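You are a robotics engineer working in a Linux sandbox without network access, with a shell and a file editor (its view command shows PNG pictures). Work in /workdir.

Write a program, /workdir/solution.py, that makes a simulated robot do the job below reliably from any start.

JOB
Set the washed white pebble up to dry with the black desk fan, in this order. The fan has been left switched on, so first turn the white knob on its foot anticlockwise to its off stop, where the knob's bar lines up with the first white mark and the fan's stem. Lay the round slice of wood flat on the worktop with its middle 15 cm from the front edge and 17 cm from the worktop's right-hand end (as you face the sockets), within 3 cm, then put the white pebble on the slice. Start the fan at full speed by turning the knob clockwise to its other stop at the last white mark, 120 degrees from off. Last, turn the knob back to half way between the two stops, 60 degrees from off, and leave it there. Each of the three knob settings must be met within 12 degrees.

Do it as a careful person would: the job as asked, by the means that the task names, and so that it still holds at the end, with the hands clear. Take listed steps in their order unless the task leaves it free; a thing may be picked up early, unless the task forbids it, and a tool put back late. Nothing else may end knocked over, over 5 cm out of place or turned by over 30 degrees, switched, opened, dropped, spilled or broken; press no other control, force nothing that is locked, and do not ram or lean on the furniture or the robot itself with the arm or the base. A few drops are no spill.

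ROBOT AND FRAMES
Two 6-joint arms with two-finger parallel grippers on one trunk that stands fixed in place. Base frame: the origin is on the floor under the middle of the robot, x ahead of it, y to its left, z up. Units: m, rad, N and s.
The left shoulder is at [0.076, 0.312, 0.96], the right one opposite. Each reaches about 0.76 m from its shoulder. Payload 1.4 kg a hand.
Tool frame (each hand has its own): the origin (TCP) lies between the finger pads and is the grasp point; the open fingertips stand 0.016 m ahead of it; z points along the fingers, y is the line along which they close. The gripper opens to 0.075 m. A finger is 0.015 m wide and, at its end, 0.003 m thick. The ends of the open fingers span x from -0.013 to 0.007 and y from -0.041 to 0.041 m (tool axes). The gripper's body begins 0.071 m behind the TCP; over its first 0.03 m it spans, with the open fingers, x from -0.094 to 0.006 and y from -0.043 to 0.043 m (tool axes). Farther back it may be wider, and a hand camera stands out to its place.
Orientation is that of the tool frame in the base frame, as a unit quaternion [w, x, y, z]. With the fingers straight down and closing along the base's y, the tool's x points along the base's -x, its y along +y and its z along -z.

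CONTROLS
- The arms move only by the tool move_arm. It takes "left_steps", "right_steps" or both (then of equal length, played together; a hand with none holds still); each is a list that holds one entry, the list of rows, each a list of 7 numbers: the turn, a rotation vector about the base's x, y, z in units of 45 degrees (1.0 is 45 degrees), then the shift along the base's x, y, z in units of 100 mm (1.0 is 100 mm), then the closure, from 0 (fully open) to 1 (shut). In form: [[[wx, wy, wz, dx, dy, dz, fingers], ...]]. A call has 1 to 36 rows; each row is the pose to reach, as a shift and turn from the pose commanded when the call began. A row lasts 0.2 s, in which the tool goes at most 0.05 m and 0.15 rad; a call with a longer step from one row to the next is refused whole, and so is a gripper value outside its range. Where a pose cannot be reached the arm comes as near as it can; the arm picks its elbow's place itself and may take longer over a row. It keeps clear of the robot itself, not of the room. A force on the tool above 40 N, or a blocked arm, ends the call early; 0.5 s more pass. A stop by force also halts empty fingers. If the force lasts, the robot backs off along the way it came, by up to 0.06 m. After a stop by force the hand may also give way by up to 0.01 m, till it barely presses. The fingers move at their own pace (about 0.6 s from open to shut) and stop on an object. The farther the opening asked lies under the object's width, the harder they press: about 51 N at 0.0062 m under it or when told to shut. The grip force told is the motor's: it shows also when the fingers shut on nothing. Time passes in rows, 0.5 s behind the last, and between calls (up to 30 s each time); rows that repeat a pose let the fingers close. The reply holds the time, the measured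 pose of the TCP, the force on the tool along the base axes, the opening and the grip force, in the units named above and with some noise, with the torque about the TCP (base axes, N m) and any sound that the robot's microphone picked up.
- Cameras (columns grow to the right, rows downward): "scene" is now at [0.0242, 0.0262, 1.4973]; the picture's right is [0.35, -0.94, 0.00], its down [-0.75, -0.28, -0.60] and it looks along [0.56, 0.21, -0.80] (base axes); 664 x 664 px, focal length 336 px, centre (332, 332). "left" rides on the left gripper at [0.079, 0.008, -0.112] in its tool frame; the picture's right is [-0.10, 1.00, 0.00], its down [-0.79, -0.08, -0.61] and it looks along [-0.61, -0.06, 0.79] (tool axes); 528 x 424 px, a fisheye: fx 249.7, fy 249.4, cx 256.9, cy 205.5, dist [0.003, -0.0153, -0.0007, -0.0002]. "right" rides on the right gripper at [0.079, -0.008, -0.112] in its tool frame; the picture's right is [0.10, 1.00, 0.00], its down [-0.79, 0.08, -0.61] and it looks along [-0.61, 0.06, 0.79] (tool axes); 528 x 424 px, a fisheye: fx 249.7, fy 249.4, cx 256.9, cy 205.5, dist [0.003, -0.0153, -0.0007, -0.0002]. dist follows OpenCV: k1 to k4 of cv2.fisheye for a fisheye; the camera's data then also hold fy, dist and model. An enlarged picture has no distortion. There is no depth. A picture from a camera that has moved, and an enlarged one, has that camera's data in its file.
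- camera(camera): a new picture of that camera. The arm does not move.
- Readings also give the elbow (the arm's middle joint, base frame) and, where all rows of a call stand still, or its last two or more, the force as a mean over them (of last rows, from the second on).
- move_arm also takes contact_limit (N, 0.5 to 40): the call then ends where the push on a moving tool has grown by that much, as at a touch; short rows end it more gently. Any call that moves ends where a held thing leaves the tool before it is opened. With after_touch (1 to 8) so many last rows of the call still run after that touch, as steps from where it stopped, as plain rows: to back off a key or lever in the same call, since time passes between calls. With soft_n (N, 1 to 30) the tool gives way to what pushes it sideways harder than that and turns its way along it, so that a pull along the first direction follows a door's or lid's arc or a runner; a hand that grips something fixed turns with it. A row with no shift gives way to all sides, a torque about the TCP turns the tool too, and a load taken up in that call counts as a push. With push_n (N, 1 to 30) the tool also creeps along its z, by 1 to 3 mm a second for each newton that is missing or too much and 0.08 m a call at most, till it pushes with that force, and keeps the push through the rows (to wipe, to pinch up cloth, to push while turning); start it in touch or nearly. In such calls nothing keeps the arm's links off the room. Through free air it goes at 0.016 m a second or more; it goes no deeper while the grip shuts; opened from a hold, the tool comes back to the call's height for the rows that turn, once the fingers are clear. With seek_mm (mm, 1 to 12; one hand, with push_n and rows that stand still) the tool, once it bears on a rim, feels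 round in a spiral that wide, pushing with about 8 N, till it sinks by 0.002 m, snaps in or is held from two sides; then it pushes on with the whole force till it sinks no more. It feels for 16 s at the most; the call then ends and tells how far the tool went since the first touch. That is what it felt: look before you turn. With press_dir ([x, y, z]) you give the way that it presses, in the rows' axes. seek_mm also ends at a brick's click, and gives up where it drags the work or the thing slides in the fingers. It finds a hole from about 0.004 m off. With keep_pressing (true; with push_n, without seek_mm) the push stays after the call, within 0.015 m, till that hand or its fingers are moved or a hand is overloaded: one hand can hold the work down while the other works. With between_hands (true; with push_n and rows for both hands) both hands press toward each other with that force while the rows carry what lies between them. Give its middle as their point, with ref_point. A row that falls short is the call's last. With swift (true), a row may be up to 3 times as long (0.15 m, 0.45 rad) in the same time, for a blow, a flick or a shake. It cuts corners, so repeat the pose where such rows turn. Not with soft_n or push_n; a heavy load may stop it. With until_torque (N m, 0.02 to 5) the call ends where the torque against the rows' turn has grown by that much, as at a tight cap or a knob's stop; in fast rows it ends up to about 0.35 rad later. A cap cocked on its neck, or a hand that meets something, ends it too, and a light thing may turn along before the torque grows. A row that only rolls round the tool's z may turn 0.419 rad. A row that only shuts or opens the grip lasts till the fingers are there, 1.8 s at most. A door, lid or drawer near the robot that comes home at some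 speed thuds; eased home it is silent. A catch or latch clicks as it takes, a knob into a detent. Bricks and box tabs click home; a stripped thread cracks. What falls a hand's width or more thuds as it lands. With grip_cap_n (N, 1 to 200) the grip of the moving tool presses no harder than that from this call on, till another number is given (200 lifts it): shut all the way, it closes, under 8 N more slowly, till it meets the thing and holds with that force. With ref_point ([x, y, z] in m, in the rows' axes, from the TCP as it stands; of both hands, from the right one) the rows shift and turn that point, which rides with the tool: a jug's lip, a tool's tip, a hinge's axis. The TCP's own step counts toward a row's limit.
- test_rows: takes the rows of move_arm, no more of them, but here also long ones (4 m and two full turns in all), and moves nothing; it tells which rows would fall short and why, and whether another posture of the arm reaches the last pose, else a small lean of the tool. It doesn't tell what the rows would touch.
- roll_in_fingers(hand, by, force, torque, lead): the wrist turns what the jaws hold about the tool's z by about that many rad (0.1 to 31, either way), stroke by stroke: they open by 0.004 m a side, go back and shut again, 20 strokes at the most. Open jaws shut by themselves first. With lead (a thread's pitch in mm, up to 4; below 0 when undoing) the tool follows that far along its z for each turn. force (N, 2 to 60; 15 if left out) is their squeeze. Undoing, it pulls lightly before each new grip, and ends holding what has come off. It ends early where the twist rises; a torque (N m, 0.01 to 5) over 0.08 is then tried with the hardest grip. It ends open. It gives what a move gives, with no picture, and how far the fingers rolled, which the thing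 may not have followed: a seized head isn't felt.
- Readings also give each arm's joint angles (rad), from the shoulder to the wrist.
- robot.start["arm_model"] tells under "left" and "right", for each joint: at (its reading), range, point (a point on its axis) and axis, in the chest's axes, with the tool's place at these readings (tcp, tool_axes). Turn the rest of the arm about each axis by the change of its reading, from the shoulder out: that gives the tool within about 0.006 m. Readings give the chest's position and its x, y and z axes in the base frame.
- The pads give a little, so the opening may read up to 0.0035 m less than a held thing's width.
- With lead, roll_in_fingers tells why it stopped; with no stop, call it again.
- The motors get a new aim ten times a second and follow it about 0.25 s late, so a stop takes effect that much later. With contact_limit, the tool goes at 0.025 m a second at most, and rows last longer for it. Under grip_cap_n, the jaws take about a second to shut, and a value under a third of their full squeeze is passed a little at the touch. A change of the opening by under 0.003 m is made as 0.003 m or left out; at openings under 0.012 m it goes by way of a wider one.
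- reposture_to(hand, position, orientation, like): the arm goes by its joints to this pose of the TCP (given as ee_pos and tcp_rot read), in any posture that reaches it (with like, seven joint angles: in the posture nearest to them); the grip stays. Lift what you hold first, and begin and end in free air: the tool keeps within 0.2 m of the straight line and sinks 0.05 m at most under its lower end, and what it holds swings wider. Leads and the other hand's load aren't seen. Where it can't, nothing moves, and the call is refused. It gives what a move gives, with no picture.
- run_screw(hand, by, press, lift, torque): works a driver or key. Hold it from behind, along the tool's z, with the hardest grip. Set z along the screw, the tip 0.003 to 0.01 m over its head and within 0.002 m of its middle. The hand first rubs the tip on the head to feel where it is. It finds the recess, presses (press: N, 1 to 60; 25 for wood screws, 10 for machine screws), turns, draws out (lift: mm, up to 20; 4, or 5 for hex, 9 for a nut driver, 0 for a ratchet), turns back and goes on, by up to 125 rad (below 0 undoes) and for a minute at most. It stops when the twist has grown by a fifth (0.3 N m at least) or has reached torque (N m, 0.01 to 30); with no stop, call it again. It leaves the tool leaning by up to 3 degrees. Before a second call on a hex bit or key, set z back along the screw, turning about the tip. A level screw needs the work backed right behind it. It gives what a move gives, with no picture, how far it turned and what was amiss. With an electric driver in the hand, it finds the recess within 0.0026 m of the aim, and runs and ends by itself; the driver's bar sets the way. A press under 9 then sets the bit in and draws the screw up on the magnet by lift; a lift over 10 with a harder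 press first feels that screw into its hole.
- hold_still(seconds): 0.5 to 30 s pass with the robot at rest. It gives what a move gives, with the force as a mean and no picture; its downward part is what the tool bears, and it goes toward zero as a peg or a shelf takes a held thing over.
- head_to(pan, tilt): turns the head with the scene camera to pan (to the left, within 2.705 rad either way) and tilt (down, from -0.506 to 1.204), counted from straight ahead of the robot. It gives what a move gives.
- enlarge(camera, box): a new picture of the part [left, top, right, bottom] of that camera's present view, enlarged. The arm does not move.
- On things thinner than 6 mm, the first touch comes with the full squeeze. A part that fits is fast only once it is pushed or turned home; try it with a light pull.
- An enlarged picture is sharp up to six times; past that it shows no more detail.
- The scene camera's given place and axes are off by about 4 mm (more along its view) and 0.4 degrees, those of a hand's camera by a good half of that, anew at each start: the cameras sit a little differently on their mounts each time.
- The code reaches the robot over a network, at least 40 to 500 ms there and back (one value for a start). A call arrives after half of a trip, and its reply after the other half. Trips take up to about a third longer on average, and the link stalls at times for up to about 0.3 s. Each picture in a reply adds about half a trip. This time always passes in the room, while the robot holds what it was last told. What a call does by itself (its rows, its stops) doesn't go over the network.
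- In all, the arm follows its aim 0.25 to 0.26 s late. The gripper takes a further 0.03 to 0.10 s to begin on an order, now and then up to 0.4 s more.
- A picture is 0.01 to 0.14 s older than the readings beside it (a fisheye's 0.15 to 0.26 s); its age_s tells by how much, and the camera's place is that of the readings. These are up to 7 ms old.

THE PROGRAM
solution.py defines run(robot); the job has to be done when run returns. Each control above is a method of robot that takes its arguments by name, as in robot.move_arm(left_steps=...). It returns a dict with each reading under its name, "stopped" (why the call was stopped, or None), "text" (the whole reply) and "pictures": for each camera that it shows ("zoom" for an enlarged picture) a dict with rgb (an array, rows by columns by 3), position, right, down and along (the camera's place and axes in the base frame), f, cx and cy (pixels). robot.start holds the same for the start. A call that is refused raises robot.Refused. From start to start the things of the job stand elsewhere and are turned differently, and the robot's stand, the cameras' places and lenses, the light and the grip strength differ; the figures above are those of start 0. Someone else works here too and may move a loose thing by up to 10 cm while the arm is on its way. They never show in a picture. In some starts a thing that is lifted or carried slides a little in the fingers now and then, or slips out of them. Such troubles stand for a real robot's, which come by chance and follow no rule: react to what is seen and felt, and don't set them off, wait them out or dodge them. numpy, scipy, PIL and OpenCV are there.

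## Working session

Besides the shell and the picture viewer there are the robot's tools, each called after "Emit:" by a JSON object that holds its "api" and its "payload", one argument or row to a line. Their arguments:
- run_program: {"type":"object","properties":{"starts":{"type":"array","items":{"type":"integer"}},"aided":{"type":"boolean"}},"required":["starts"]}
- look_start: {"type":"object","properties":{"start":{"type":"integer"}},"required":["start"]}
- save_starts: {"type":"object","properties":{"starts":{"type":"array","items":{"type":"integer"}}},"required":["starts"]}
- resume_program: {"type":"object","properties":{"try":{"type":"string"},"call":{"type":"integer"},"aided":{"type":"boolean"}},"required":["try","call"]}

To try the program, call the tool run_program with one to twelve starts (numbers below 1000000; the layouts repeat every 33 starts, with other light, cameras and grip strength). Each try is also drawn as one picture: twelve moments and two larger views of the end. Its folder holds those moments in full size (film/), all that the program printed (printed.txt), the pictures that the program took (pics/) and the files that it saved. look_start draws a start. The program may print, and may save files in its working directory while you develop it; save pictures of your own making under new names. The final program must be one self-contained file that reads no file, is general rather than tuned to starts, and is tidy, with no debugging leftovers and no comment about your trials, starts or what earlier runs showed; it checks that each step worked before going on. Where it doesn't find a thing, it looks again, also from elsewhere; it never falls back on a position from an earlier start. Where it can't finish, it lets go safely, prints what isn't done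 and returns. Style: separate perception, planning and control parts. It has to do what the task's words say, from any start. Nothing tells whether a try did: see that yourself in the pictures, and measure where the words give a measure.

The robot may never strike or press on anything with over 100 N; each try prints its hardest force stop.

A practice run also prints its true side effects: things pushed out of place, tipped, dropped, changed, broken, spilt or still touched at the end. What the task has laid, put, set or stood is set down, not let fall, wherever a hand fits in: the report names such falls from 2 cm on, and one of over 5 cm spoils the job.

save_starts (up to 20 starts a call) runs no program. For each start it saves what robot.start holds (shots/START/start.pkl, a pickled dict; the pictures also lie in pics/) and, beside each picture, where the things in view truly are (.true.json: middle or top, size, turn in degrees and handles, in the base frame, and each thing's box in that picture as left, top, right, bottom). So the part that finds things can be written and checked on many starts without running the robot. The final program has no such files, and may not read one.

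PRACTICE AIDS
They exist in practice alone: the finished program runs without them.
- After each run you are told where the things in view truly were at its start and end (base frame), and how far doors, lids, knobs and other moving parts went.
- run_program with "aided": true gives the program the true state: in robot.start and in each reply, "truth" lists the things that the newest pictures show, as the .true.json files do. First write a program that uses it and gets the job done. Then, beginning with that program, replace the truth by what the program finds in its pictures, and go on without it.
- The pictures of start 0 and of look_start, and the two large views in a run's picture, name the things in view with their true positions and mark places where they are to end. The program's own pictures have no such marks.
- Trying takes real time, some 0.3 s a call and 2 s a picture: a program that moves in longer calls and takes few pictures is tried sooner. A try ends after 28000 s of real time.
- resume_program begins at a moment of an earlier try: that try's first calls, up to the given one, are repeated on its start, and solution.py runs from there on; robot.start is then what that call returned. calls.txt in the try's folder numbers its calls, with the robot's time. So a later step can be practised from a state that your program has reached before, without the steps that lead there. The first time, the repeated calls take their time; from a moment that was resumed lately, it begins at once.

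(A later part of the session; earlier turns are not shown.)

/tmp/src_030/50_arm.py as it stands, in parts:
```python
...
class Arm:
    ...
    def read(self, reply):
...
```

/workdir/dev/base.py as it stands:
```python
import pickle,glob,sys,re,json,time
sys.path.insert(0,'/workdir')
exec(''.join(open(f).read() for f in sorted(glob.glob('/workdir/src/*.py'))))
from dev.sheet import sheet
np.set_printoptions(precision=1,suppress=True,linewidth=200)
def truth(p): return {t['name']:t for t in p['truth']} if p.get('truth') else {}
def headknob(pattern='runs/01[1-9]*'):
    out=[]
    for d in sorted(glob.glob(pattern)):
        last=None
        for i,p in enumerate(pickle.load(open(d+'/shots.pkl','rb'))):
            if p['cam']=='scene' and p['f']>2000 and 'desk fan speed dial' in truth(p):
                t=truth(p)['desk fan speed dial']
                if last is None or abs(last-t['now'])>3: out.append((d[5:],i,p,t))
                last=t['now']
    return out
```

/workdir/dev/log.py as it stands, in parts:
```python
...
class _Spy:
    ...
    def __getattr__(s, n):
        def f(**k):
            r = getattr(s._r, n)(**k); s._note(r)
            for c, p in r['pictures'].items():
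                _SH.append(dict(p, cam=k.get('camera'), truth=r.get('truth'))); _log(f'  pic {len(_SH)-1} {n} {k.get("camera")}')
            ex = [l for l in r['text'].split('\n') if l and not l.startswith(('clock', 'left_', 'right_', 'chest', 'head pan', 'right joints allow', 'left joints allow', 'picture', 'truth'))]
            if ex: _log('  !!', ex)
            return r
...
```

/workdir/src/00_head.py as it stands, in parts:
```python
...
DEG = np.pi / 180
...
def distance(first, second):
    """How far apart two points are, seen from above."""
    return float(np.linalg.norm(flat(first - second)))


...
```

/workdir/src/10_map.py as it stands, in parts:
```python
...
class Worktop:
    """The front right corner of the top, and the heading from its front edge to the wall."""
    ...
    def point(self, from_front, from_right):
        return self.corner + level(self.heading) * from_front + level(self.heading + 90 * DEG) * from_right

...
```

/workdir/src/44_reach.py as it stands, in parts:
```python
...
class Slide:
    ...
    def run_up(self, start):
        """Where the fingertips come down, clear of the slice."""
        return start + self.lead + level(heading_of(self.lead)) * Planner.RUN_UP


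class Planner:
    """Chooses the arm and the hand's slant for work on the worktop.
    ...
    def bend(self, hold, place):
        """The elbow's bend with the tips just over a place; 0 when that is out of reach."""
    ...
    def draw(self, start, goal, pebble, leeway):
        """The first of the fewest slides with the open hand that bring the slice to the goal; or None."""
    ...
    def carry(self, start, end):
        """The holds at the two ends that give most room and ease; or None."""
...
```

```bash
cd /workdir && grep "!!" runs/036_start52/log.txt | cut -c1-400 | sort | uniq -c | sort -rn | head -20; awk '/PLAN draw/{k++} k==2' runs/036_start52/log.txt | grep -v "pic\|^SEE" | sed 's/  */ /g' | cut -c1-300 | head -16
```

```text
    120   !! ['stops so far: 1, the hardest at 40 N']
     30   !! ['taken']
     27   !! ['11.07 times; it has an f, cx and cy of its own']
      7   !! ['1.95 times; it has an f, cx and cy of its own']
      6   !! ['4.97 times; it has an f, cx and cy of its own']
      3   !! ['heard: click', 'stops so far: 1, the hardest at 40 N']
      3   !! ['5.13 times; it has an f, cx and cy of its own']
      3   !! ['5.09 times; it has an f, cx and cy of its own']
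      2   !! ['heard: click']
      2   !! ['5.05 times; it has an f, cx and cy of its own']
      2   !! ['5.03 times; it has an f, cx and cy of its own']
      2   !! ['5.00 times; it has an f, cx and cy of its own']
      2   !! ['4.99 times; it has an f, cx and cy of its own']
      2   !! ['4.96 times; it has an f, cx and cy of its own']
      2   !! ['4.84 times; it has an f, cx and cy of its own']
      2   !! ['4.15 times; it has an f, cx and cy of its own']
      2   !! ['1.68 times; it has an f, cx and cy of its own']
      1   !! ['stops so far: 1, the hardest at 40 N', 'stopped in row 17 (right hand): the force on the tool passed its limit at 40 N (the readings are from after the stop); the commanded pose is now the measured one']
      1   !! ['5.79 times; it has an f, cx and cy of its own']
      1   !! ['5.40 times; it has an f, cx and cy of its own']
PLAN draw r h108 p46 lean 0 to [450.1 -78.4] leeway 0.0
 mv r [ 298.5 -5.8 1027.4] lag [-1.9 0.5 -1.6] dq [ 2 6 -4 9 -7 -6] F [-2.3 -4.3 -2.6] gap 0.0749 dial 0.1
 mv r [366.8 111.3 997.1] lag [ 0.3 0.5 -2.1] dq [ 0 2 6 -7 0 1] F [3.8 4.2 2.7] gap 0.0749 dial 0.1
 !! ['taken']
NEAR [-8.9 17.1 15.9]
 !! ['stops so far: 1, the hardest at 40 N', 'stopped in row 17 (right hand): the force on the tool passed its limit at 40 N (the readings are from after the stop); the commanded pose is now the measured one']
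 mv r [325.4 201. 953.6] lag [0. 0. 0.] dq [0 0 0 0 0 0] F [5.9 8.3 1.8] gap 0.0749 dial 0.1
 !! ['taken']
NEAR [-2.9 -1. -5.9]
CONFIRM True error [-8.9 17.1 15.9]
 !! ['stops so far: 1, the hardest at 40 N']
 mv r [328.2 203.9 943.8] lag [-2.8 -2.9 -8.8] dq [ 2 13 0 17 2 -2] F [8.6 9.4 3.8] gap 0.0749 dial 0.1
 !! ['stops so far: 1, the hardest at 40 N']
 mv r [327.5 204.7 945. ] lag [ -2.1 -3.7 -20. ] dq [ 0 26 17 3 1 -1] F [5.3 6.7 6.7] gap 0.0749 dial 0.1
TOUCH error [-8.9 17.1 20.1]
 !! ['stops so far: 1, the hardest at 40 N']
```

```bash
cd /workdir && grep -h RENEW runs/0[23]*/log.txt | head; python - <<'E'
from dev.sub import sub
sub('dev/log.py',"""if l and not l.startswith(('clock', 'left_', 'right_', 'chest', 'head pan', 'right joints allow', 'left joints allow', 'picture', 'truth'))]""","""if l and 'f, cx' not in l and not l.startswith(('taken', 'stops so far', 'clock', 'left_', 'right_', 'chest', 'head pan', 'right joints allow', 'left joints allow', 'picture', 'truth'))]""")
E
cat > dev/t23.py <<'E'
exec(open('dev/t18.py').read().split("def sim")[0])
Planner.EASY_BEND=float(sys.argv[1])
for i in range(33):
    T={t['name']:t for t in json.load(open(f'shots/{i}/pics/000_scene.true.json'))['things']}
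    K=np.array(T['desk fan speed dial']['pivot']); w,p=(np.array(T[k]['centre']) for k in ('wood plaque','white quartz pebble'))
    W=Worktop(K+(-0.365,-0.17,-0.036),0.); G=W.point(.15,.17); P=Planner(C,W,K); o=[]
    while distance(w,G)>.005:
        d=P.draw(w,G,p,0)
        if not d: o.append('X'); break
        o.append('%s%d/%d:%.2f'%('lr'[d.hold.chain is C[1]],round(d.hold.heading/DEG),round(d.hold.pitch/DEG),min(P.bend(d.hold,q) for q in (d.run_up(w),d.end+d.lead)))); w=d.end
    c=P.carry(p,G); print(i,*o,'peb %.2f'%min(P.bend(c[0],p),P.bend(c[1],G)))
E
(python dev/t23.py 0.5 > /tmp/a.txt &); python dev/t23.py 0.8 > /tmp/b.txt; paste /tmp/a.txt /tmp/b.txt | column -t -s$'\t'
```

```text
RENEW left [0.1 0.1 0.1] [ 0  1 -1  1  0 -1]
RENEW right [-0.6 -0.9  0.3] [-1 -2  1  0  4 -1]
RENEW left [-0.3  0.2  0. ] [-2 -1  1  0  0  1]
RENEW right [0.  0.3 0. ] [1 0 0 0 1 1]
RENEW left [-0.1  0.2  0. ] [ 0 -2  2 -3  2  2]
RENEW right [-0.2  0.3  0.5] [ 1 -2  0 -1  1  0]
RENEW left [ 0.1 -0.1  0.1] [-1 -1  1 -1 -3 -2]
RENEW right [-0.1 -0.8  0.3] [-2  0 -1  1  0 -2]
RENEW left [0.1 0.1 0. ] [ 0  0  0 -1  0  1]
RENEW right [-0.2 -1.   0.3] [-3  0 -1  0 -1 -2]bash: column: command not found
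```

```bash
cd /workdir && ls && wc -l src/*.py && paste /tmp/a.txt /tmp/b.txt | head -80
```

```text
dev
log.txt
pics
runs
shots
solution.py
src
start0
view
  155 src/00_head.py
  194 src/10_map.py
  142 src/20_knobsee.py
   80 src/40_chain.py
   39 src/42_stroke.py
  166 src/44_reach.py
  143 src/50_arm.py
   67 src/55_head.py
  129 src/60_knob.py
  159 src/70_mover.py
   81 src/90_job.py
 1355 total
0 l60/37:0.00 r96/46:0.63 peb 1.34	0 l60/37:0.00 r84/46:0.83 peb 1.34
1 l0/37:1.19 r84/46:0.77 peb 0.88	1 l0/37:1.19 r72/46:0.90 peb 0.88
2 l12/37:1.07 r72/46:0.57 peb 0.88	2 l12/37:1.07 r96/46:0.90 peb 0.88
3 r72/42:1.08 peb 0.96	3 r72/42:1.08 peb 0.96
4 r96/42:0.89 peb 0.88	4 r96/42:0.89 peb 0.88
5 l-24/37:1.83 l60/42:1.51 r84/46:0.73 peb 1.35	5 l-24/37:1.83 l60/42:1.63 r96/46:0.83 peb 1.35
6 r48/46:0.73 r84/37:0.54 peb 0.88	6 l12/46:0.93 r96/46:0.85 peb 0.88
7 r96/42:0.85 peb 0.88	7 r96/42:0.85 peb 0.88
8 r96/42:0.80 peb 0.88	8 r96/42:0.80 peb 0.88
9 r84/46:0.54 peb 0.88	9 r60/46:0.88 r96/42:0.89 peb 0.88
10 l60/37:1.62 r108/46:0.60 peb 1.31	10 l60/37:1.62 r96/46:0.83 peb 1.31
11 r96/42:0.89 peb 0.88	11 r96/42:0.89 peb 0.88
12 r96/42:0.89 peb 0.88	12 r96/42:0.89 peb 0.88
13 r96/46:0.55 peb 1.35	13 r72/46:0.87 r108/37:0.80 peb 1.35
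14 r84/46:0.56 peb 1.31	14 l48/37:1.23 r108/42:0.89 peb 1.31
15 l0/37:1.76 r108/46:0.66 peb 1.07	15 l0/37:1.76 r96/46:0.88 peb 1.07
16 r96/46:0.64 peb 1.11	16 r84/46:0.81 peb 1.11
17 X peb 1.27	17 X peb 1.27
18 r96/42:0.53 peb 1.07	18 X peb 1.07
19 r72/46:0.73 r108/46:0.66 peb 1.11	19 X peb 1.11
20 r96/42:0.89 peb 0.88	20 r96/42:0.89 peb 0.88
21 r96/42:0.89 peb 0.88	21 r96/42:0.89 peb 0.88
22 r96/42:0.52 peb 0.88	22 r84/46:0.95 peb 0.88
23 l36/46:0.00 r96/42:0.70 peb 0.88	23 l36/42:0.85 r84/46:0.80 peb 0.88
24 r96/37:0.66 peb 1.11	24 r108/46:0.84 peb 1.11
25 r108/37:0.71 peb 1.11	25 r108/42:0.89 peb 1.11
26 r96/42:0.68 peb 0.88	26 r96/46:0.84 peb 0.88
27 r96/37:0.61 peb 1.35	27 r96/42:0.85 peb 1.35
28 l0/37:1.67 r108/46:0.66 peb 1.11	28 l0/37:1.67 r96/46:0.88 peb 1.11
29 r84/37:0.92 peb 1.01	29 r84/37:0.92 peb 1.01
30 l-24/37:1.74 l60/42:1.49 r96/46:0.58 peb 1.11	30 l-24/37:1.74 l60/42:1.49 r72/46:0.88 peb 1.11
31 r84/46:0.71 peb 1.21	31 r72/46:0.84 peb 1.21
32 r96/37:0.87 peb 1.03	32 r96/37:0.87 peb 1.03
```

```bash
cd /workdir && cat src/00_head.py src/50_arm.py
```

```text
"""Set a washed pebble up to dry before a desk fan.

The knob sits too close under the fan's cage for a pinch, so a shut fingertip
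walks its bar round, watched by the hand camera.  The slice is wider than the
jaws, so the open fingertips draw it along the worktop to its place.  The pebble
is picked up and set down on it.

Parts: geometry, perception (pictures in, places out), planning (places in,
poses out), control (the only part that talks to the robot) and the job.
"""
from contextlib import contextmanager, suppress
from dataclasses import dataclass, replace
from functools import cache
from itertools import permutations, product

import cv2
import numpy as np
from scipy import ndimage
from scipy.optimize import least_squares
from scipy.spatial.transform import Rotation

MM = 0.001
DEG = np.pi / 180
UP = np.array([0.0, 0.0, 1.0])

# What the job asks for.  Knob angles count clockwise from off.
KNOB_OFF, KNOB_HALF, KNOB_FULL = 0.0, 60 * DEG, 120 * DEG
FROM_FRONT_EDGE, FROM_RIGHT_END = 0.15, 0.17

# Sizes of the things.
WORKTOP_Z, WORKTOP_THICKNESS = 0.91, 30 * MM
KNOB_Z = WORKTOP_Z + 36 * MM
DRUM_HEIGHT = 14.8 * MM
DRUM_PROFILE = np.array([[15.9, 0], [15.15, 12.4], [14.45, 14.1], [12.8, 14.8]]) * MM
BAR_HALF_LENGTH, BAR_HALF_WIDTH, BAR_TOP = 14.95 * MM, 4.4 * MM, 26.0 * MM
FAN_FOOT, FAN_FOOT_RADIUS = np.array([0.07, 0, 0]), 0.1  # from the knob
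FAN_CAGE, FAN_CAGE_RADIUS = np.array([0.11, 0, 0.24]), 0.17
SLICE_RADIUS, SLICE_HEIGHT, BARK = 50 * MM, 12 * MM, 3 * MM
PEBBLE_RADIUS, PEBBLE_HEIGHT = 26 * MM, 33 * MM

# The corners of a shut fingertip in the tool frame, the camera's side first.
TIP_CORNERS = np.array([[5.0, 0, 16], [-7.0, 0, 16]]) * MM
TIP_BULGE = 1.0 * MM
FINGER_OUTLINE = np.array([[9, -45, -70], [8, -22, -38], [6.5, -7, -4], [6, -3, 17],
                           [6, 3, 17], [6.5, 7, -4], [8, 22, -38], [9, 45, -70]]) * MM
# One side of the hand: a shut finger, how far it opens, and the body with the wrist and the camera.
JAW_OUTLINE = np.array([[5, 4, 16], [-13, 4, 16], [-88, 25, -45], [9, 25, -50], [5, 4, 16]]) * MM
JAW_TRAVEL = np.array([0, 37.5, 0]) * MM
BODY_OUTLINE = np.array([[6, 43, -65], [-85, 43, -65], [-94, 43, -100], [-80, 35, -220], [6, 43, -100],
                         [6, 20, -100], [103, 20, -128]]) * MM


class Failure(Exception):
    """A step of the job could not be done."""


# ------------------------------------------------------------------ geometry

def turn(vector):
    """Rotation matrix of a rotation vector."""
    return cv2.Rodrigues(np.asarray(vector, float))[0]


def turn_between(first, second):
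    """Rotation vector, in the base frame, from one orientation to another."""
    return Rotation.from_matrix(second @ first.T).as_rotvec()


def level(heading):
    """Horizontal unit vector."""
    return np.array([np.cos(heading), np.sin(heading), 0.0])


def circle(count):
    """Horizontal unit vectors all the way round."""
    return np.array([level(a) for a in np.arange(count) * 2 * np.pi / count])


def heading_of(vector):
    return float(np.arctan2(vector[1], vector[0]))


def angle_between(first, second):
    """Anticlockwise turn, seen from above, from one vector to another."""
    return (heading_of(second) - heading_of(first) + np.pi) % (2 * np.pi) - np.pi


def flat(vector):
    return np.asarray(vector) * [1, 1, 0]


def distance(first, second):
    """How far apart two points are, seen from above."""
    return float(np.linalg.norm(flat(first - second)))


def tool_axes(heading, pitch, roll=0.0):
    """Fingers raised by pitch from straight down towards heading, then rolled."""
    return turn(UP * heading) @ turn([0, -pitch, 0]) @ np.diag([-1.0, 1, -1]) @ turn(UP * roll)


class View:
    """A picture with its camera.  Pixel centres lie at halves."""

    def __init__(self, picture):
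        self.rgb = picture["rgb"]
        self.position = np.array(picture["position"], float)
        self.axes = np.array([picture[k] for k in ("right", "down", "along")], float).T
        self.focal = np.array([picture["f"], picture.get("fy", picture["f"])])
        self.centre = np.array([picture["cx"], picture["cy"]])
        self.dist = picture["dist"] if picture.get("model") == "fisheye" else None
        self.size = np.array(self.rgb.shape[1::-1])

    def project(self, points):
        local = (np.asarray(points) - self.position) @ self.axes
        if self.dist is None:
            return self.centre + self.focal * local[..., :2] / np.maximum(local[..., 2:], 1e-6)
        radius = np.linalg.norm(local[..., :2], axis=-1, keepdims=True) + 1e-12
        angle = np.arctan2(radius, local[..., 2:])
        bent = angle * np.polyval([*self.dist[::-1], 1.0], angle ** 2)
        return self.centre + self.focal * bent * local[..., :2] / radius

    def rays(self, pixels):
        """Unit rays through pixels of a picture without distortion."""
        local = (np.asarray(pixels, float) - self.centre) / self.focal
        rays = np.concatenate([local, np.ones_like(local[..., :1])], -1) @ self.axes.T
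        return rays / np.linalg.norm(rays, axis=-1, keepdims=True)

    def slid_to(self, point, z):
        """Where the line of sight to a point meets a level."""
        sight = point - self.position
        return self.position + sight * (z - self.position[2]) / sight[2]

    def scale_at(self, point):
        """Pixels per metre at a point."""
        return self.focal[0] / ((point - self.position) @ self.axes[:, 2])


def sample(image, pixels):
    """Values of a one-channel image between its pixels."""
    where = [pixels[..., 1] - 0.5, pixels[..., 0] - 0.5]
    return ndimage.map_coordinates(image, where, order=1, mode="nearest")


def hull_of(points):
    return points[cv2.convexHull(points.astype(np.float32), returnPoints=False).ravel()]


def outside_by(hull, points):
    """How far points lie outside a convex polygon; negative inside."""
    edges = np.roll(hull, -1, 0) - hull
    normals = edges[:, ::-1] * [1, -1] / (np.linalg.norm(edges, axis=1, keepdims=True) + 1e-12)
    return (points @ normals.T - (hull * normals).sum(1)).max(1)


# ------------------------------------------------------------------- control

def enlarge(robot, camera, view, point, half_width):
    """An enlarged picture round a point; view is the camera's whole picture."""
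    half = np.round(half_width * view.size / view.size[0])
    centre = np.round(np.clip(view.project(point), half, view.size - half))
    box = [int(v) for v in np.r_[centre - half, centre + half]]
    return View(robot.enlarge(camera=camera, box=box)["pictures"]["zoom"])


class Arm:
    """One arm.  Its soft joints trail the aim, so both poses are kept."""

    WIGGLE = np.array([4, 18, -12, 13, 8, 8]) * 0.001
    FADING = (1, 1, -0.85, -0.85, 0.7, 0.7, -0.55, -0.55, 0.4, 0.4, 0)
    PARKS = {"left": ((0.26, 0.47, 1.05), tool_axes(40 * DEG, 25 * DEG)),
             "right": ((0.45, -0.36, 1.12), tool_axes(-25 * DEG, 65 * DEG))}

    def __init__(self, robot, side):
        self.robot, self.side = robot, side
        self.chain = Chain(robot.start, side)
        self.read(robot.start)
        self.aim, self.aim_is_known = (self.position, self.axes), True
        self.closure = 0.0
        self.sag = 3 * MM * UP
        self.tip_error = np.zeros(3)
        self.camera = View(robot.start["pictures"][side])
        self.mount = (self.axes.T @ (self.camera.position - self.position), self.axes.T @ self.camera.axes)

    def read(self, reply):
        w, x, y, z = reply[f"{self.side}_tcp_rot"]
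        self.position = np.array(reply[f"{self.side}_ee_pos"])
        self.axes = Rotation.from_quat([x, y, z, w]).as_matrix()
        self.posture = list(reply[f"{self.side}_joint angles"])
        self.joints = np.array(self.posture)[self.chain.used]
        self.gap = reply[f"{self.side}_finger_gap"]
        self.clicked = "click" in reply["text"]

    def play(self, poses, closure=None, **options):
        """Runs through poses; tells whether it got to the last."""
        self.closure = self.closure if closure is None else closure
        poses = self.chain.within_reach(self.aim, poses, self.joints)
        for first in range(0, len(poses), 36):
            part = poses[first:first + 36]
            rows = [[*turn_between(self.aim[1], axes) / (45 * DEG), *(position - self.aim[0]) * 10, self.closure]
                    for position, axes in part]
            reply = self.robot.move_arm(**{f"{self.side}_steps": [np.array(rows).tolist()]}, **options)
            self.read(reply)
            fell_short = "out of reach" in reply["text"]
            if reply["stopped"] or fell_short:
                self.aim = (self.position, self.axes)
                self.aim_is_known &= not fell_short
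                return False
            self.aim = part[-1]
        return True

    def move(self, position, axes=None, closure=None, step=0.03, **options):
        end = (np.asarray(position, float), self.aim[1] if axes is None else axes)
        return self.play(between(self.aim, end, step) + [end], closure, **options)

    def shift(self, by, **options):
        return self.move(self.aim[0] + by, **options)

    def grip(self, closure, **options):
        self.play([self.aim] * 5, closure, **options)

    def park(self):
        """Lifts the hand over the worktop's level and takes it out of the head's view."""
        low_by = WORKTOP_Z + 0.065 - self.position[2]
        if low_by > 0:
            self.shift(UP * low_by)
        self.move(*self.PARKS[self.side])
        if not self.aim_is_known:
            self.renew_aim()

    def renew_aim(self):
        """Commands the present pose outright, for the robot does not tell its aim after a row fell short."""
        x, y, z, w = Rotation.from_matrix(self.axes).as_quat().tolist()
        with suppress(self.robot.Refused):
            reply = self.robot.reposture_to(hand=self.side, position=self.position.tolist(),
                                            orientation=[w, x, y, z], like=self.posture)
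            self.aim, self.aim_is_known = (self.position, self.axes), True
            self.read(reply)

    def settle(self, position, axes, step=0.02):
        """Goes to a pose and shakes the friction out of the joints; tells whether nothing stopped it."""
        for _ in range(3):
            target = position + self.sag
            joints, _ = self.chain.nearest(target, axes, self.joints)
            wiggle = [self.chain.forward(joints + self.WIGGLE * size)[:2] for size in self.FADING]
            if not self.play(between(self.aim, (target, axes), step) + wiggle):
                return False
            error = position - self.position
            self.sag = np.clip(self.sag + 0.5 * error, -12 * MM, 12 * MM)
            if np.hypot(*error[:2]) < 2 * MM and abs(error[2]) < 5 * MM:
                break
        return True

    def tips(self):
        return self.position + self.axes @ TIP_CORNERS[0]

    def on_hand(self, points):
        """Where the hand camera sees points of the fingers."""
        return self.position + (points + self.tip_error) @ self.axes.T

    def picture(self):
        self.camera = View(self.robot.camera(camera=self.side)["pictures"][self.side])
        return self.camera

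    def peek(self, point, half_width):
        self.camera.position = self.position + self.axes @ self.mount[0]
        self.camera.axes = self.axes @ self.mount[1]
        return enlarge(self.robot, self.side, self.camera, point, half_width)

    def sight_fingertips(self):
        """Measures how the hand camera sits on its mount, with the fingers before a light ground."""
        position, axes = self.PARKS[self.side]
        for swing in np.array([0, -12, -24]) * DEG:
            self.move(position, turn(UP * swing) @ axes)
            error = self.measure_tip_error()
            if error is not None and np.linalg.norm(error) < 12 * MM:
                self.tip_error = error
                return

    def measure_tip_error(self):
        """The open fingertips give the distance from the camera, the shut ones the direction."""
        half_span = np.array([0, 39 * MM, 0])
        self.grip(0.0)
        rays = [self.ray_to_tip(TIP_CORNERS[0] + side * half_span) for side in (-1, 1)]
        self.grip(1.0)
        rays.append(self.ray_to_tip(TIP_CORNERS[0]))
        if any(ray is None for ray in rays):
            return None
        lengths = np.linalg.lstsq(np.column_stack([-rays[0], rays[1]]), 2 * half_span, rcond=None)[0]
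        middle = (lengths[0] * rays[0] + lengths[1] * rays[1]) / 2
        return self.mount[0] + rays[2] * (middle @ rays[2]) - TIP_CORNERS[0]

    def ray_to_tip(self, tip):
        expected = self.position + self.axes @ tip
        ray = find_fingertip(self.peek(expected, 44), expected)
        return None if ray is None else self.axes.T @ ray
```

```bash
cd /workdir && cat src/44_reach.py src/70_mover.py src/90_job.py
```

```text
def tips_at(place, height, axes):
    """The pose with the fingertips' lowest edge at a height over a place of the worktop."""
    return flat(place) + UP * (WORKTOP_Z + height) - axes @ TIP_CORNERS[0], axes


@cache
def hand_points(closure):
    """Points along the edges of the hand, in the tool frame."""
    lines = (JAW_OUTLINE + (1 - closure) * JAW_TRAVEL, BODY_OUTLINE)
    return np.vstack([np.linspace(line[:-1], line[1:], 6).reshape(-1, 3) * (1, side, 1)
                      for line in lines for side in (1, -1)])


@dataclass(frozen=True)
class Hold:
    """An arm with the slant of its hand, which may lean to the right."""
    chain: Chain
    heading: float
    pitch: float
    lean: float = 0.0
    closure: float = 0.0

    @property
    def axes(self):
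        return turn(level(self.heading) * self.lean) @ tool_axes(self.heading, self.pitch)

    def beyond(self, place, by):
        return place + level(self.heading) * by

    def skew_from(self, direction):
        return abs(angle_between(level(self.heading), direction))


@dataclass
class Slide:
    """A straight move of the slice.  Lead goes from its middle to the fingertips that move it."""
    hold: Hold
    lead: np.ndarray
    end: np.ndarray

    def run_up(self, start):
        """Where the fingertips come down, clear of the slice."""
        return start + self.lead + level(heading_of(self.lead)) * Planner.RUN_UP


class Planner:
    """Chooses the arm and the hand's slant for work on the worktop.

    Glass is hard to see, so the hand keeps to the bare stretch before the fan
    and to the strip along the front edge.  Leeway widens both, for things that lie awkwardly.
    """

    PITCHES = np.array([37, 42, 46, 49]) * DEG
    BARE_WIDTH, BARE_STRIP = 0.495, 0.09
    EASY_BEND, CARRY_BEND = 0.5, 0.8
    NESTED, TOUCHING, RUN_UP, NUDGE = 42 * MM, 58 * MM, 15 * MM, 60 * MM
    MOST_SKEW, LEAN = 33 * DEG, 35 * DEG

    def __init__(self, chains, worktop, knob):
        self.chains, self.worktop, self.bends = chains, worktop, {}
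        self.foot, self.cage = (knob + turn(UP * worktop.heading) @ part for part in (FAN_FOOT, FAN_CAGE))

    def gate(self, chain):
        """The pose over the front edge by which a hand comes and goes."""
        place = self.worktop.point(0.0, self.BARE_WIDTH / 2)
        return tips_at(place, 0.1, tool_axes(chain.heading_to(place), self.PITCHES[0]))

    def room(self, hold, place, pebble=None, leeway=0.0):
        """How far the hand, with its tips on a place, stays from what it must not touch."""
        position, axes = tips_at(place, 0.0, hold.axes)
        points = position + hand_points(hold.closure) @ axes.T
        from_front, from_right, height = self.worktop.measure(points)
        gaps = [np.maximum(self.BARE_STRIP - from_front, self.BARE_WIDTH - from_right) + leeway,
                np.linalg.norm(points - self.cage, axis=1) - FAN_CAGE_RADIUS]
        for middle, radius, top in ((self.foot, FAN_FOOT_RADIUS, 0.07), (pebble, PEBBLE_RADIUS, PEBBLE_HEIGHT)):
            if middle is not None:
                gaps.append(np.maximum(np.linalg.norm(flat(points - middle), axis=1) - radius - 4 * MM, height - top)
                            - 4 * MM)
        return np.min(gaps)

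    def bend(self, hold, place):
        """The elbow's bend with the tips just over a place; 0 when that is out of reach."""
        key = (hold, *place[:2])
        if key not in self.bends:
            position, axes = tips_at(place, 45 * MM, hold.axes)
            joints = np.array([hold.chain.heading_to(position - 0.2 * axes[:, 2]), 0.7, 1.0, 0.9, 1.57, 0.0])
            joints, reached = hold.chain.nearest(position, axes, joints, margin=0.14)
            self.bends[key] = joints[2] if reached else 0.0
        return self.bends[key]

    def path_is_free(self, start, end, pebble):
        apart = np.linalg.norm(flat(np.linspace(start, end, 20) - pebble), axis=1)
        return apart.min() >= min(SLICE_RADIUS + PEBBLE_RADIUS + 6 * MM, apart[0], apart[-1])

    def fits(self, hold, place, pebble, leeway):
        return self.room(hold, place, pebble, leeway) > 0 and self.bend(hold, place) > self.EASY_BEND - 2 * leeway

    def draw(self, start, goal, pebble, leeway):
        """The first of the fewest slides with the open hand that bring the slice to the goal; or None."""
        grid = product(np.arange(0.06, 0.29, 0.03), np.arange(0.08, 0.45, 0.045))
        stops = [start, goal] + [self.worktop.point(*spot) for spot in grid]
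        holds = [Hold(chain, heading * DEG, pitch) for chain in self.chains
                 for heading in range(-120, 121, 12) for pitch in self.PITCHES[:4 if leeway else 3]]

        @cache
        def fits(hold, stop):
            return self.fits(hold, hold.beyond(stops[stop], self.NESTED + (stop != 1) * self.RUN_UP), pebble, leeway)

        def hold_for(first, last):
            back = stops[first] - stops[last]
            if first == last or not self.path_is_free(stops[first], stops[last], pebble):
                return None
            near = [hold for hold in holds if hold.skew_from(back) < self.MOST_SKEW]
            near.sort(key=lambda hold: hold.skew_from(back) + 2 * hold.pitch)
            return next((hold for hold in near if fits(hold, first) and fits(hold, last)), None)

        order = sorted(range(2, len(stops)), key=lambda k: distance(start, stops[k]) + distance(stops[k], goal))
        ends = [1]
        for _ in range(3):
            for end in ends:
                hold = hold_for(0, end)
                if hold:
                    return Slide(hold, level(hold.heading) * self.NESTED, stops[end])
            ends = [k for k in order if k not in ends and any(hold_for(k, end) for end in ends)]
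        return None

    def nudge(self, start, goal, pebble, leeway):
        """A short slide with the shut fingertips, out of a place too tight for the open hand; or None."""
        slants = product(self.chains, np.arange(-30, 91, 15) * DEG, self.PITCHES[:3], (0.0, self.LEAN))
        holds = [Hold(*slant, closure=1.0) for slant in slants]
        to_edge = max(self.worktop.measure(start)[0] - SLICE_RADIUS - self.RUN_UP, MM)
        for swing in np.arange(90, -1, -15) * DEG:
            back = level(self.worktop.heading + swing)
            end = start - back * min(self.NUDGE, to_edge / abs(np.cos(swing)))
            if distance(start, end) < self.RUN_UP or not self.path_is_free(start, end, pebble):
                continue
            for hold in sorted(holds, key=lambda hold: hold.skew_from(back) + 2 * hold.pitch + hold.lean):
                overhang = level(hold.heading + 90 * DEG) * SLICE_HEIGHT * np.sin(hold.lean)
                slide = Slide(hold, back * self.TOUCHING + overhang, end)
                if hold.skew_from(back) < 2 * self.MOST_SKEW and all(
                        self.fits(hold, place, pebble, leeway) for place in (slide.run_up(start), end + slide.lead)):
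                    return slide
        return None

    def spare_place(self, wood, pebble, goal):
        """Where the pebble can be laid while the slice is moved, as far from its way as may be."""
        way = np.linspace(wood, goal, 10)
        places = [self.worktop.point(*spot) for spot in product((0.06, 0.15, 0.24), (0.06, 0.2, 0.3, 0.4))]
        places.sort(key=lambda place: -min(distance(place, point) for point in way))
        return next((place for place in places if self.carry(pebble, place)), pebble)

    def carry(self, start, end):
        """The holds at the two ends that give most room and ease; or None."""
        best, best_merit = None, -np.inf
        for chain, pitch in product(self.chains, self.PITCHES):
            last = Hold(chain, chain.heading_to(end), pitch)
            last_bend = self.bend(last, end)
            for skew in np.arange(-50, 51, 10) * DEG:
                first = Hold(chain, chain.heading_to(start) + skew, pitch)
                room, bend = self.room(first, start), min(last_bend, self.bend(first, start))
                merit = min(room / (20 * MM), 1) + 3 * min(bend, self.CARRY_BEND) - pitch - 0.3 * abs(skew)
                if bend > 0 and room > -30 * MM and merit > best_merit:
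                    best, best_merit = (first, last), merit
        return best


class Mover:
    """Slides the slice and carries the pebble.  Each try ends with the arm parked.

    An arm may be centimetres from where it reads, so its own camera says where
    the thing is, and its fingertips feel for the worktop's level.
    """

    HOVER, SKIM, CARRY = 70 * MM, 48 * MM, 30 * MM
    MOST_ERROR, UNMOVED = 40 * MM, 16 * MM
    LEG = 50 * MM

    def __init__(self, arms, head):
        self.arms, self.head = arms, head
        self.planner = Planner([arm.chain for arm in arms], head.worktop, head.knob.foot)
        self.arm = self.last_sought = self.sighting = None
        self.certain = False
        self.error = np.zeros(3)

    @contextmanager
    def hand_over(self, hold, place):
        """Brings the hand over a place, and afterwards takes it away, empty."""
        arm = self.arm = next(arm for arm in self.arms if arm.chain is hold.chain)
        self.error = np.zeros(3)
        arm.move(*self.planner.gate(hold.chain), closure=hold.closure)
        try:
            arm.settle(*self.pose(place, self.HOVER, hold.axes), step=0.03)
            yield arm
        finally:
            self.let_go()
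            self.to_height(self.HOVER, 15 * MM)
            arm.move(*self.planner.gate(hold.chain))
            arm.park()

    def pose(self, place, height, axes):
        """The pose, in the arm's readings, with the fingertips at a height over a place."""
        position, axes = tips_at(place, height, axes)
        return position + self.error, axes

    def line_up(self, thing, sight, place, height):
        """Brings the fingertips over a place by a thing; False when the thing seems to have been moved.

        A look from above tells the arm's error, and a last look that the thing is still there.
        The hand camera's doubts are overruled once the head finds the thing in the same place again.
        """
        self.certain = self.last_sought is not None and distance(self.last_sought, thing) < 8 * MM
        self.last_sought = thing
        self.sighting = self.seen_near(thing, sight, self.MOST_ERROR)
        if self.sighting:
            self.error = np.clip(self.sighting.middle_given(thing) - thing, -35 * MM, 35 * MM)
        elif not self.certain:
            return False
        self.arm.settle(*self.pose(place, height, self.arm.aim[1]))
        return self.certain or self.seen_near(thing + self.error, sight, self.UNMOVED) is not None

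    def seen_near(self, expected, sight, reach):
        """The hand camera's sighting of a thing, if that is within reach of the expected place."""
        sighting = sight(self.arm.picture(), expected)
        return sighting if sighting and distance(sighting.middle_given(expected), expected) < reach else None

    def centre_on(self, thing):
        """Judges the distance of a thing anew, by the level that the fingertips have felt, and goes there."""
        if self.sighting:
            seen = self.sighting.on_level(thing[2] + self.error[2])
            correction = np.clip(flat(seen - thing - self.error), -15 * MM, 15 * MM)
            self.error += correction
            self.arm.shift(correction, step=5 * MM)

    def sight_slice(self, view, near):
        return next(filter(None, (find_slice(view, near, 0.15, rise * MM) for rise in (0, 20, -15, 35))), None)

    def sight_pebble(self, view, near):
        return find_pebble(view, near, 0.13, self.head.knob.foot)

    def to_height(self, height, step):
        position, axes = self.arm.aim
        return self.arm.move(flat(position) + UP * self.pose(position, height, axes)[0][2], step=step)

    def touch_down(self, height):
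        """Lowers the hand till it bears lightly on something at about a height."""
        arm = self.arm
        for depth in np.arange(6, 50, 10) * MM:
            if not self.to_height(height - depth, 4 * MM) or arm.position[2] - arm.aim[0][2] > 11 * MM:
                break
        self.count_as(height)

    def count_as(self, height):
        """From now on, the hand's present level counts as this height."""
        self.error[2] = self.arm.tips()[2] - WORKTOP_Z - height

    def holding(self):
        return self.arm.closure > 0 and self.arm.gap > 12 * MM

    def let_go(self, height=0.0):
        """Sets down what is held, on something of a height."""
        if self.holding():
            self.touch_down(height)
            self.to_height(height, 6 * MM)
            self.arm.grip(0.0)

    def advance_slice(self, wood, pebble):
        """Takes the slice on towards its place, or first the pebble out of its way."""
        planner, goal = self.planner, self.head.goal
        spare = planner.spare_place(wood, pebble, goal)
        for plan, leeway, pebble_at in ((planner.draw, 0, pebble), *product([planner.draw], [15], (pebble, spare)),
                                        *product([planner.nudge], (0, 15, 25, 40), (pebble, spare))):
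            slide = plan(wood, goal, pebble_at, leeway * MM)
            if slide:
                return self.slide_slice(wood, slide) if pebble_at is pebble else self.carry_pebble(pebble, spare)
        raise Failure("there is no way to slide the slice to its place")

    def slide_slice(self, wood, slide):
        """Draws the slice along behind the fingertips."""
        with self.hand_over(slide.hold, slide.hold.beyond(wood, -30 * MM)) as arm:
            if not self.line_up(wood, self.sight_slice, slide.run_up(wood), self.SKIM):
                return
            tint = yellowness(arm.camera, wood + self.error, heading_of(slide.lead))
            self.touch_down(0.0)
            self.to_height(-13 * MM, 12 * MM)
            for stop in np.linspace(wood, slide.end, 2 + int(distance(wood, slide.end) / self.LEG)):
                if not self.drag_to(stop + slide.lead) or not self.follows(slide.lead, tint):
                    break
            arm.move(arm.position + UP * 15 * MM, step=8 * MM)

    def follows(self, lead, tint):
        """Whether the slice, of a yellow tint, still lies squarely behind the fingertips."""
        return self.certain or yellowness(self.arm.picture(), self.arm.tips() - lead, heading_of(lead)) > tint - 0.12

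    def drag_to(self, place):
        """Drags the fingertips along the worktop; tells whether nothing stopped them."""
        for _ in range(4):
            left = flat(place + self.error - self.arm.tips())
            if np.linalg.norm(left) < 4 * MM:
                break
            if not self.arm.shift(left, step=12 * MM):
                return False
        return True

    def carry_pebble(self, pebble, to):
        """Takes the pebble up and sets it down on a point."""
        holds = self.planner.carry(pebble, to)
        if holds is None:
            raise Failure("neither hand can take the pebble there")
        first, last = holds
        with self.hand_over(first, pebble) as arm:
            lies_at = pebble[2] - PEBBLE_HEIGHT / 2 - WORKTOP_Z
            if not self.line_up(pebble, self.sight_pebble, pebble, lies_at + self.SKIM):
                return
            self.touch_down(lies_at)
            self.to_height(lies_at + 2 * MM, 6 * MM)
            self.centre_on(pebble)
            arm.grip(1.0)
            self.count_as(lies_at)
            if abs(arm.gap - 2 * PEBBLE_RADIUS) > 12 * MM:
                arm.grip(0.0)
            elif (self.to_height(self.CARRY + 6 * MM, 10 * MM) and self.holding()
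                  and arm.settle(*self.pose(to, self.CARRY, last.axes))):
                self.let_go(to[2] - WORKTOP_Z)


# ----------------------------------------------------------------------- job

class Job:
    """The steps in their order, each checked with the head's camera."""

    SLICE_PLACED, SLICE_NEAR_ENOUGH, PEBBLE_PLACED = 14 * MM, 23 * MM, 22 * MM
    TRIES = 3

    def __init__(self, robot):
        self.robot = robot
        self.left, self.right = Arm(robot, "left"), Arm(robot, "right")
        self.head = None
        self.steps = {"turn the fan off": self.switch_off,
                      "lay the slice in its place and the pebble on it": self.arrange,
                      "turn the fan to full speed and back to half": self.start_fan}
        self.undone = list(self.steps)

    def do(self):
        """Goes through the steps, and once more if something has been disturbed by the end."""
        self.look_round()
        for _ in range(2):
            while self.undone:
                self.insist(self.steps[self.undone[0]])
                self.undone.pop(0)
            if self.still_holds():
                return
            self.undone = list(self.steps)
        raise Failure("the things do not stay as they were left")

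    def insist(self, step):
        for _ in range(self.TRIES - 1):
            with suppress(Failure, self.robot.Refused):
                return step()
        return step()

    def look_round(self):
        self.left.park()
        self.right.park()
        self.right.sight_fingertips()
        self.head = Head(self.robot)

    def switch_off(self):
        KnobTurner(self.right, self.head).set_to(KNOB_OFF)

    def arrange(self):
        """Looks, and does whatever comes next, till the pebble lies on the slice in its place."""
        mover, near_misses = Mover([self.left, self.right], self.head), 0
        for _ in range(14):
            wood, pebble = self.head.see_things()
            miss, stacked = distance(wood, self.head.goal), distance(pebble, wood) < SLICE_RADIUS
            near_misses += miss < self.SLICE_NEAR_ENOUGH
            if miss > (self.SLICE_NEAR_ENOUGH if stacked or near_misses > 2 else self.SLICE_PLACED):
                if stacked:
                    mover.carry_pebble(pebble, mover.planner.spare_place(wood, pebble, self.head.goal))
                else:
                    mover.advance_slice(wood, pebble)
            elif distance(pebble, wood) > self.PEBBLE_PLACED:
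                mover.carry_pebble(pebble, wood)
            else:
                return
        raise Failure("the slice and the pebble do not stay where they are put")

    def start_fan(self):
        KnobTurner(self.right, self.head).set_to(KNOB_FULL, KNOB_HALF)

    def still_holds(self):
        wood, pebble = self.head.see_things()
        self.head.find_knob()
        return (distance(wood, self.head.goal) < self.SLICE_NEAR_ENOUGH + 3 * MM
                and distance(pebble, wood) < self.PEBBLE_PLACED + 5 * MM
                and abs(self.head.knob.angle + self.head.ahead - KNOB_HALF) < 9 * DEG)


def run(robot):
    job = Job(robot)
    try:
        job.do()
    except (Failure, robot.Refused) as trouble:
        print(f"Stopped, as {trouble}. Not done: {'; '.join(job.undone) or 'the last check'}.")
    else:
        print("Done: the pebble lies on the slice before the fan, which runs at half speed.")
```

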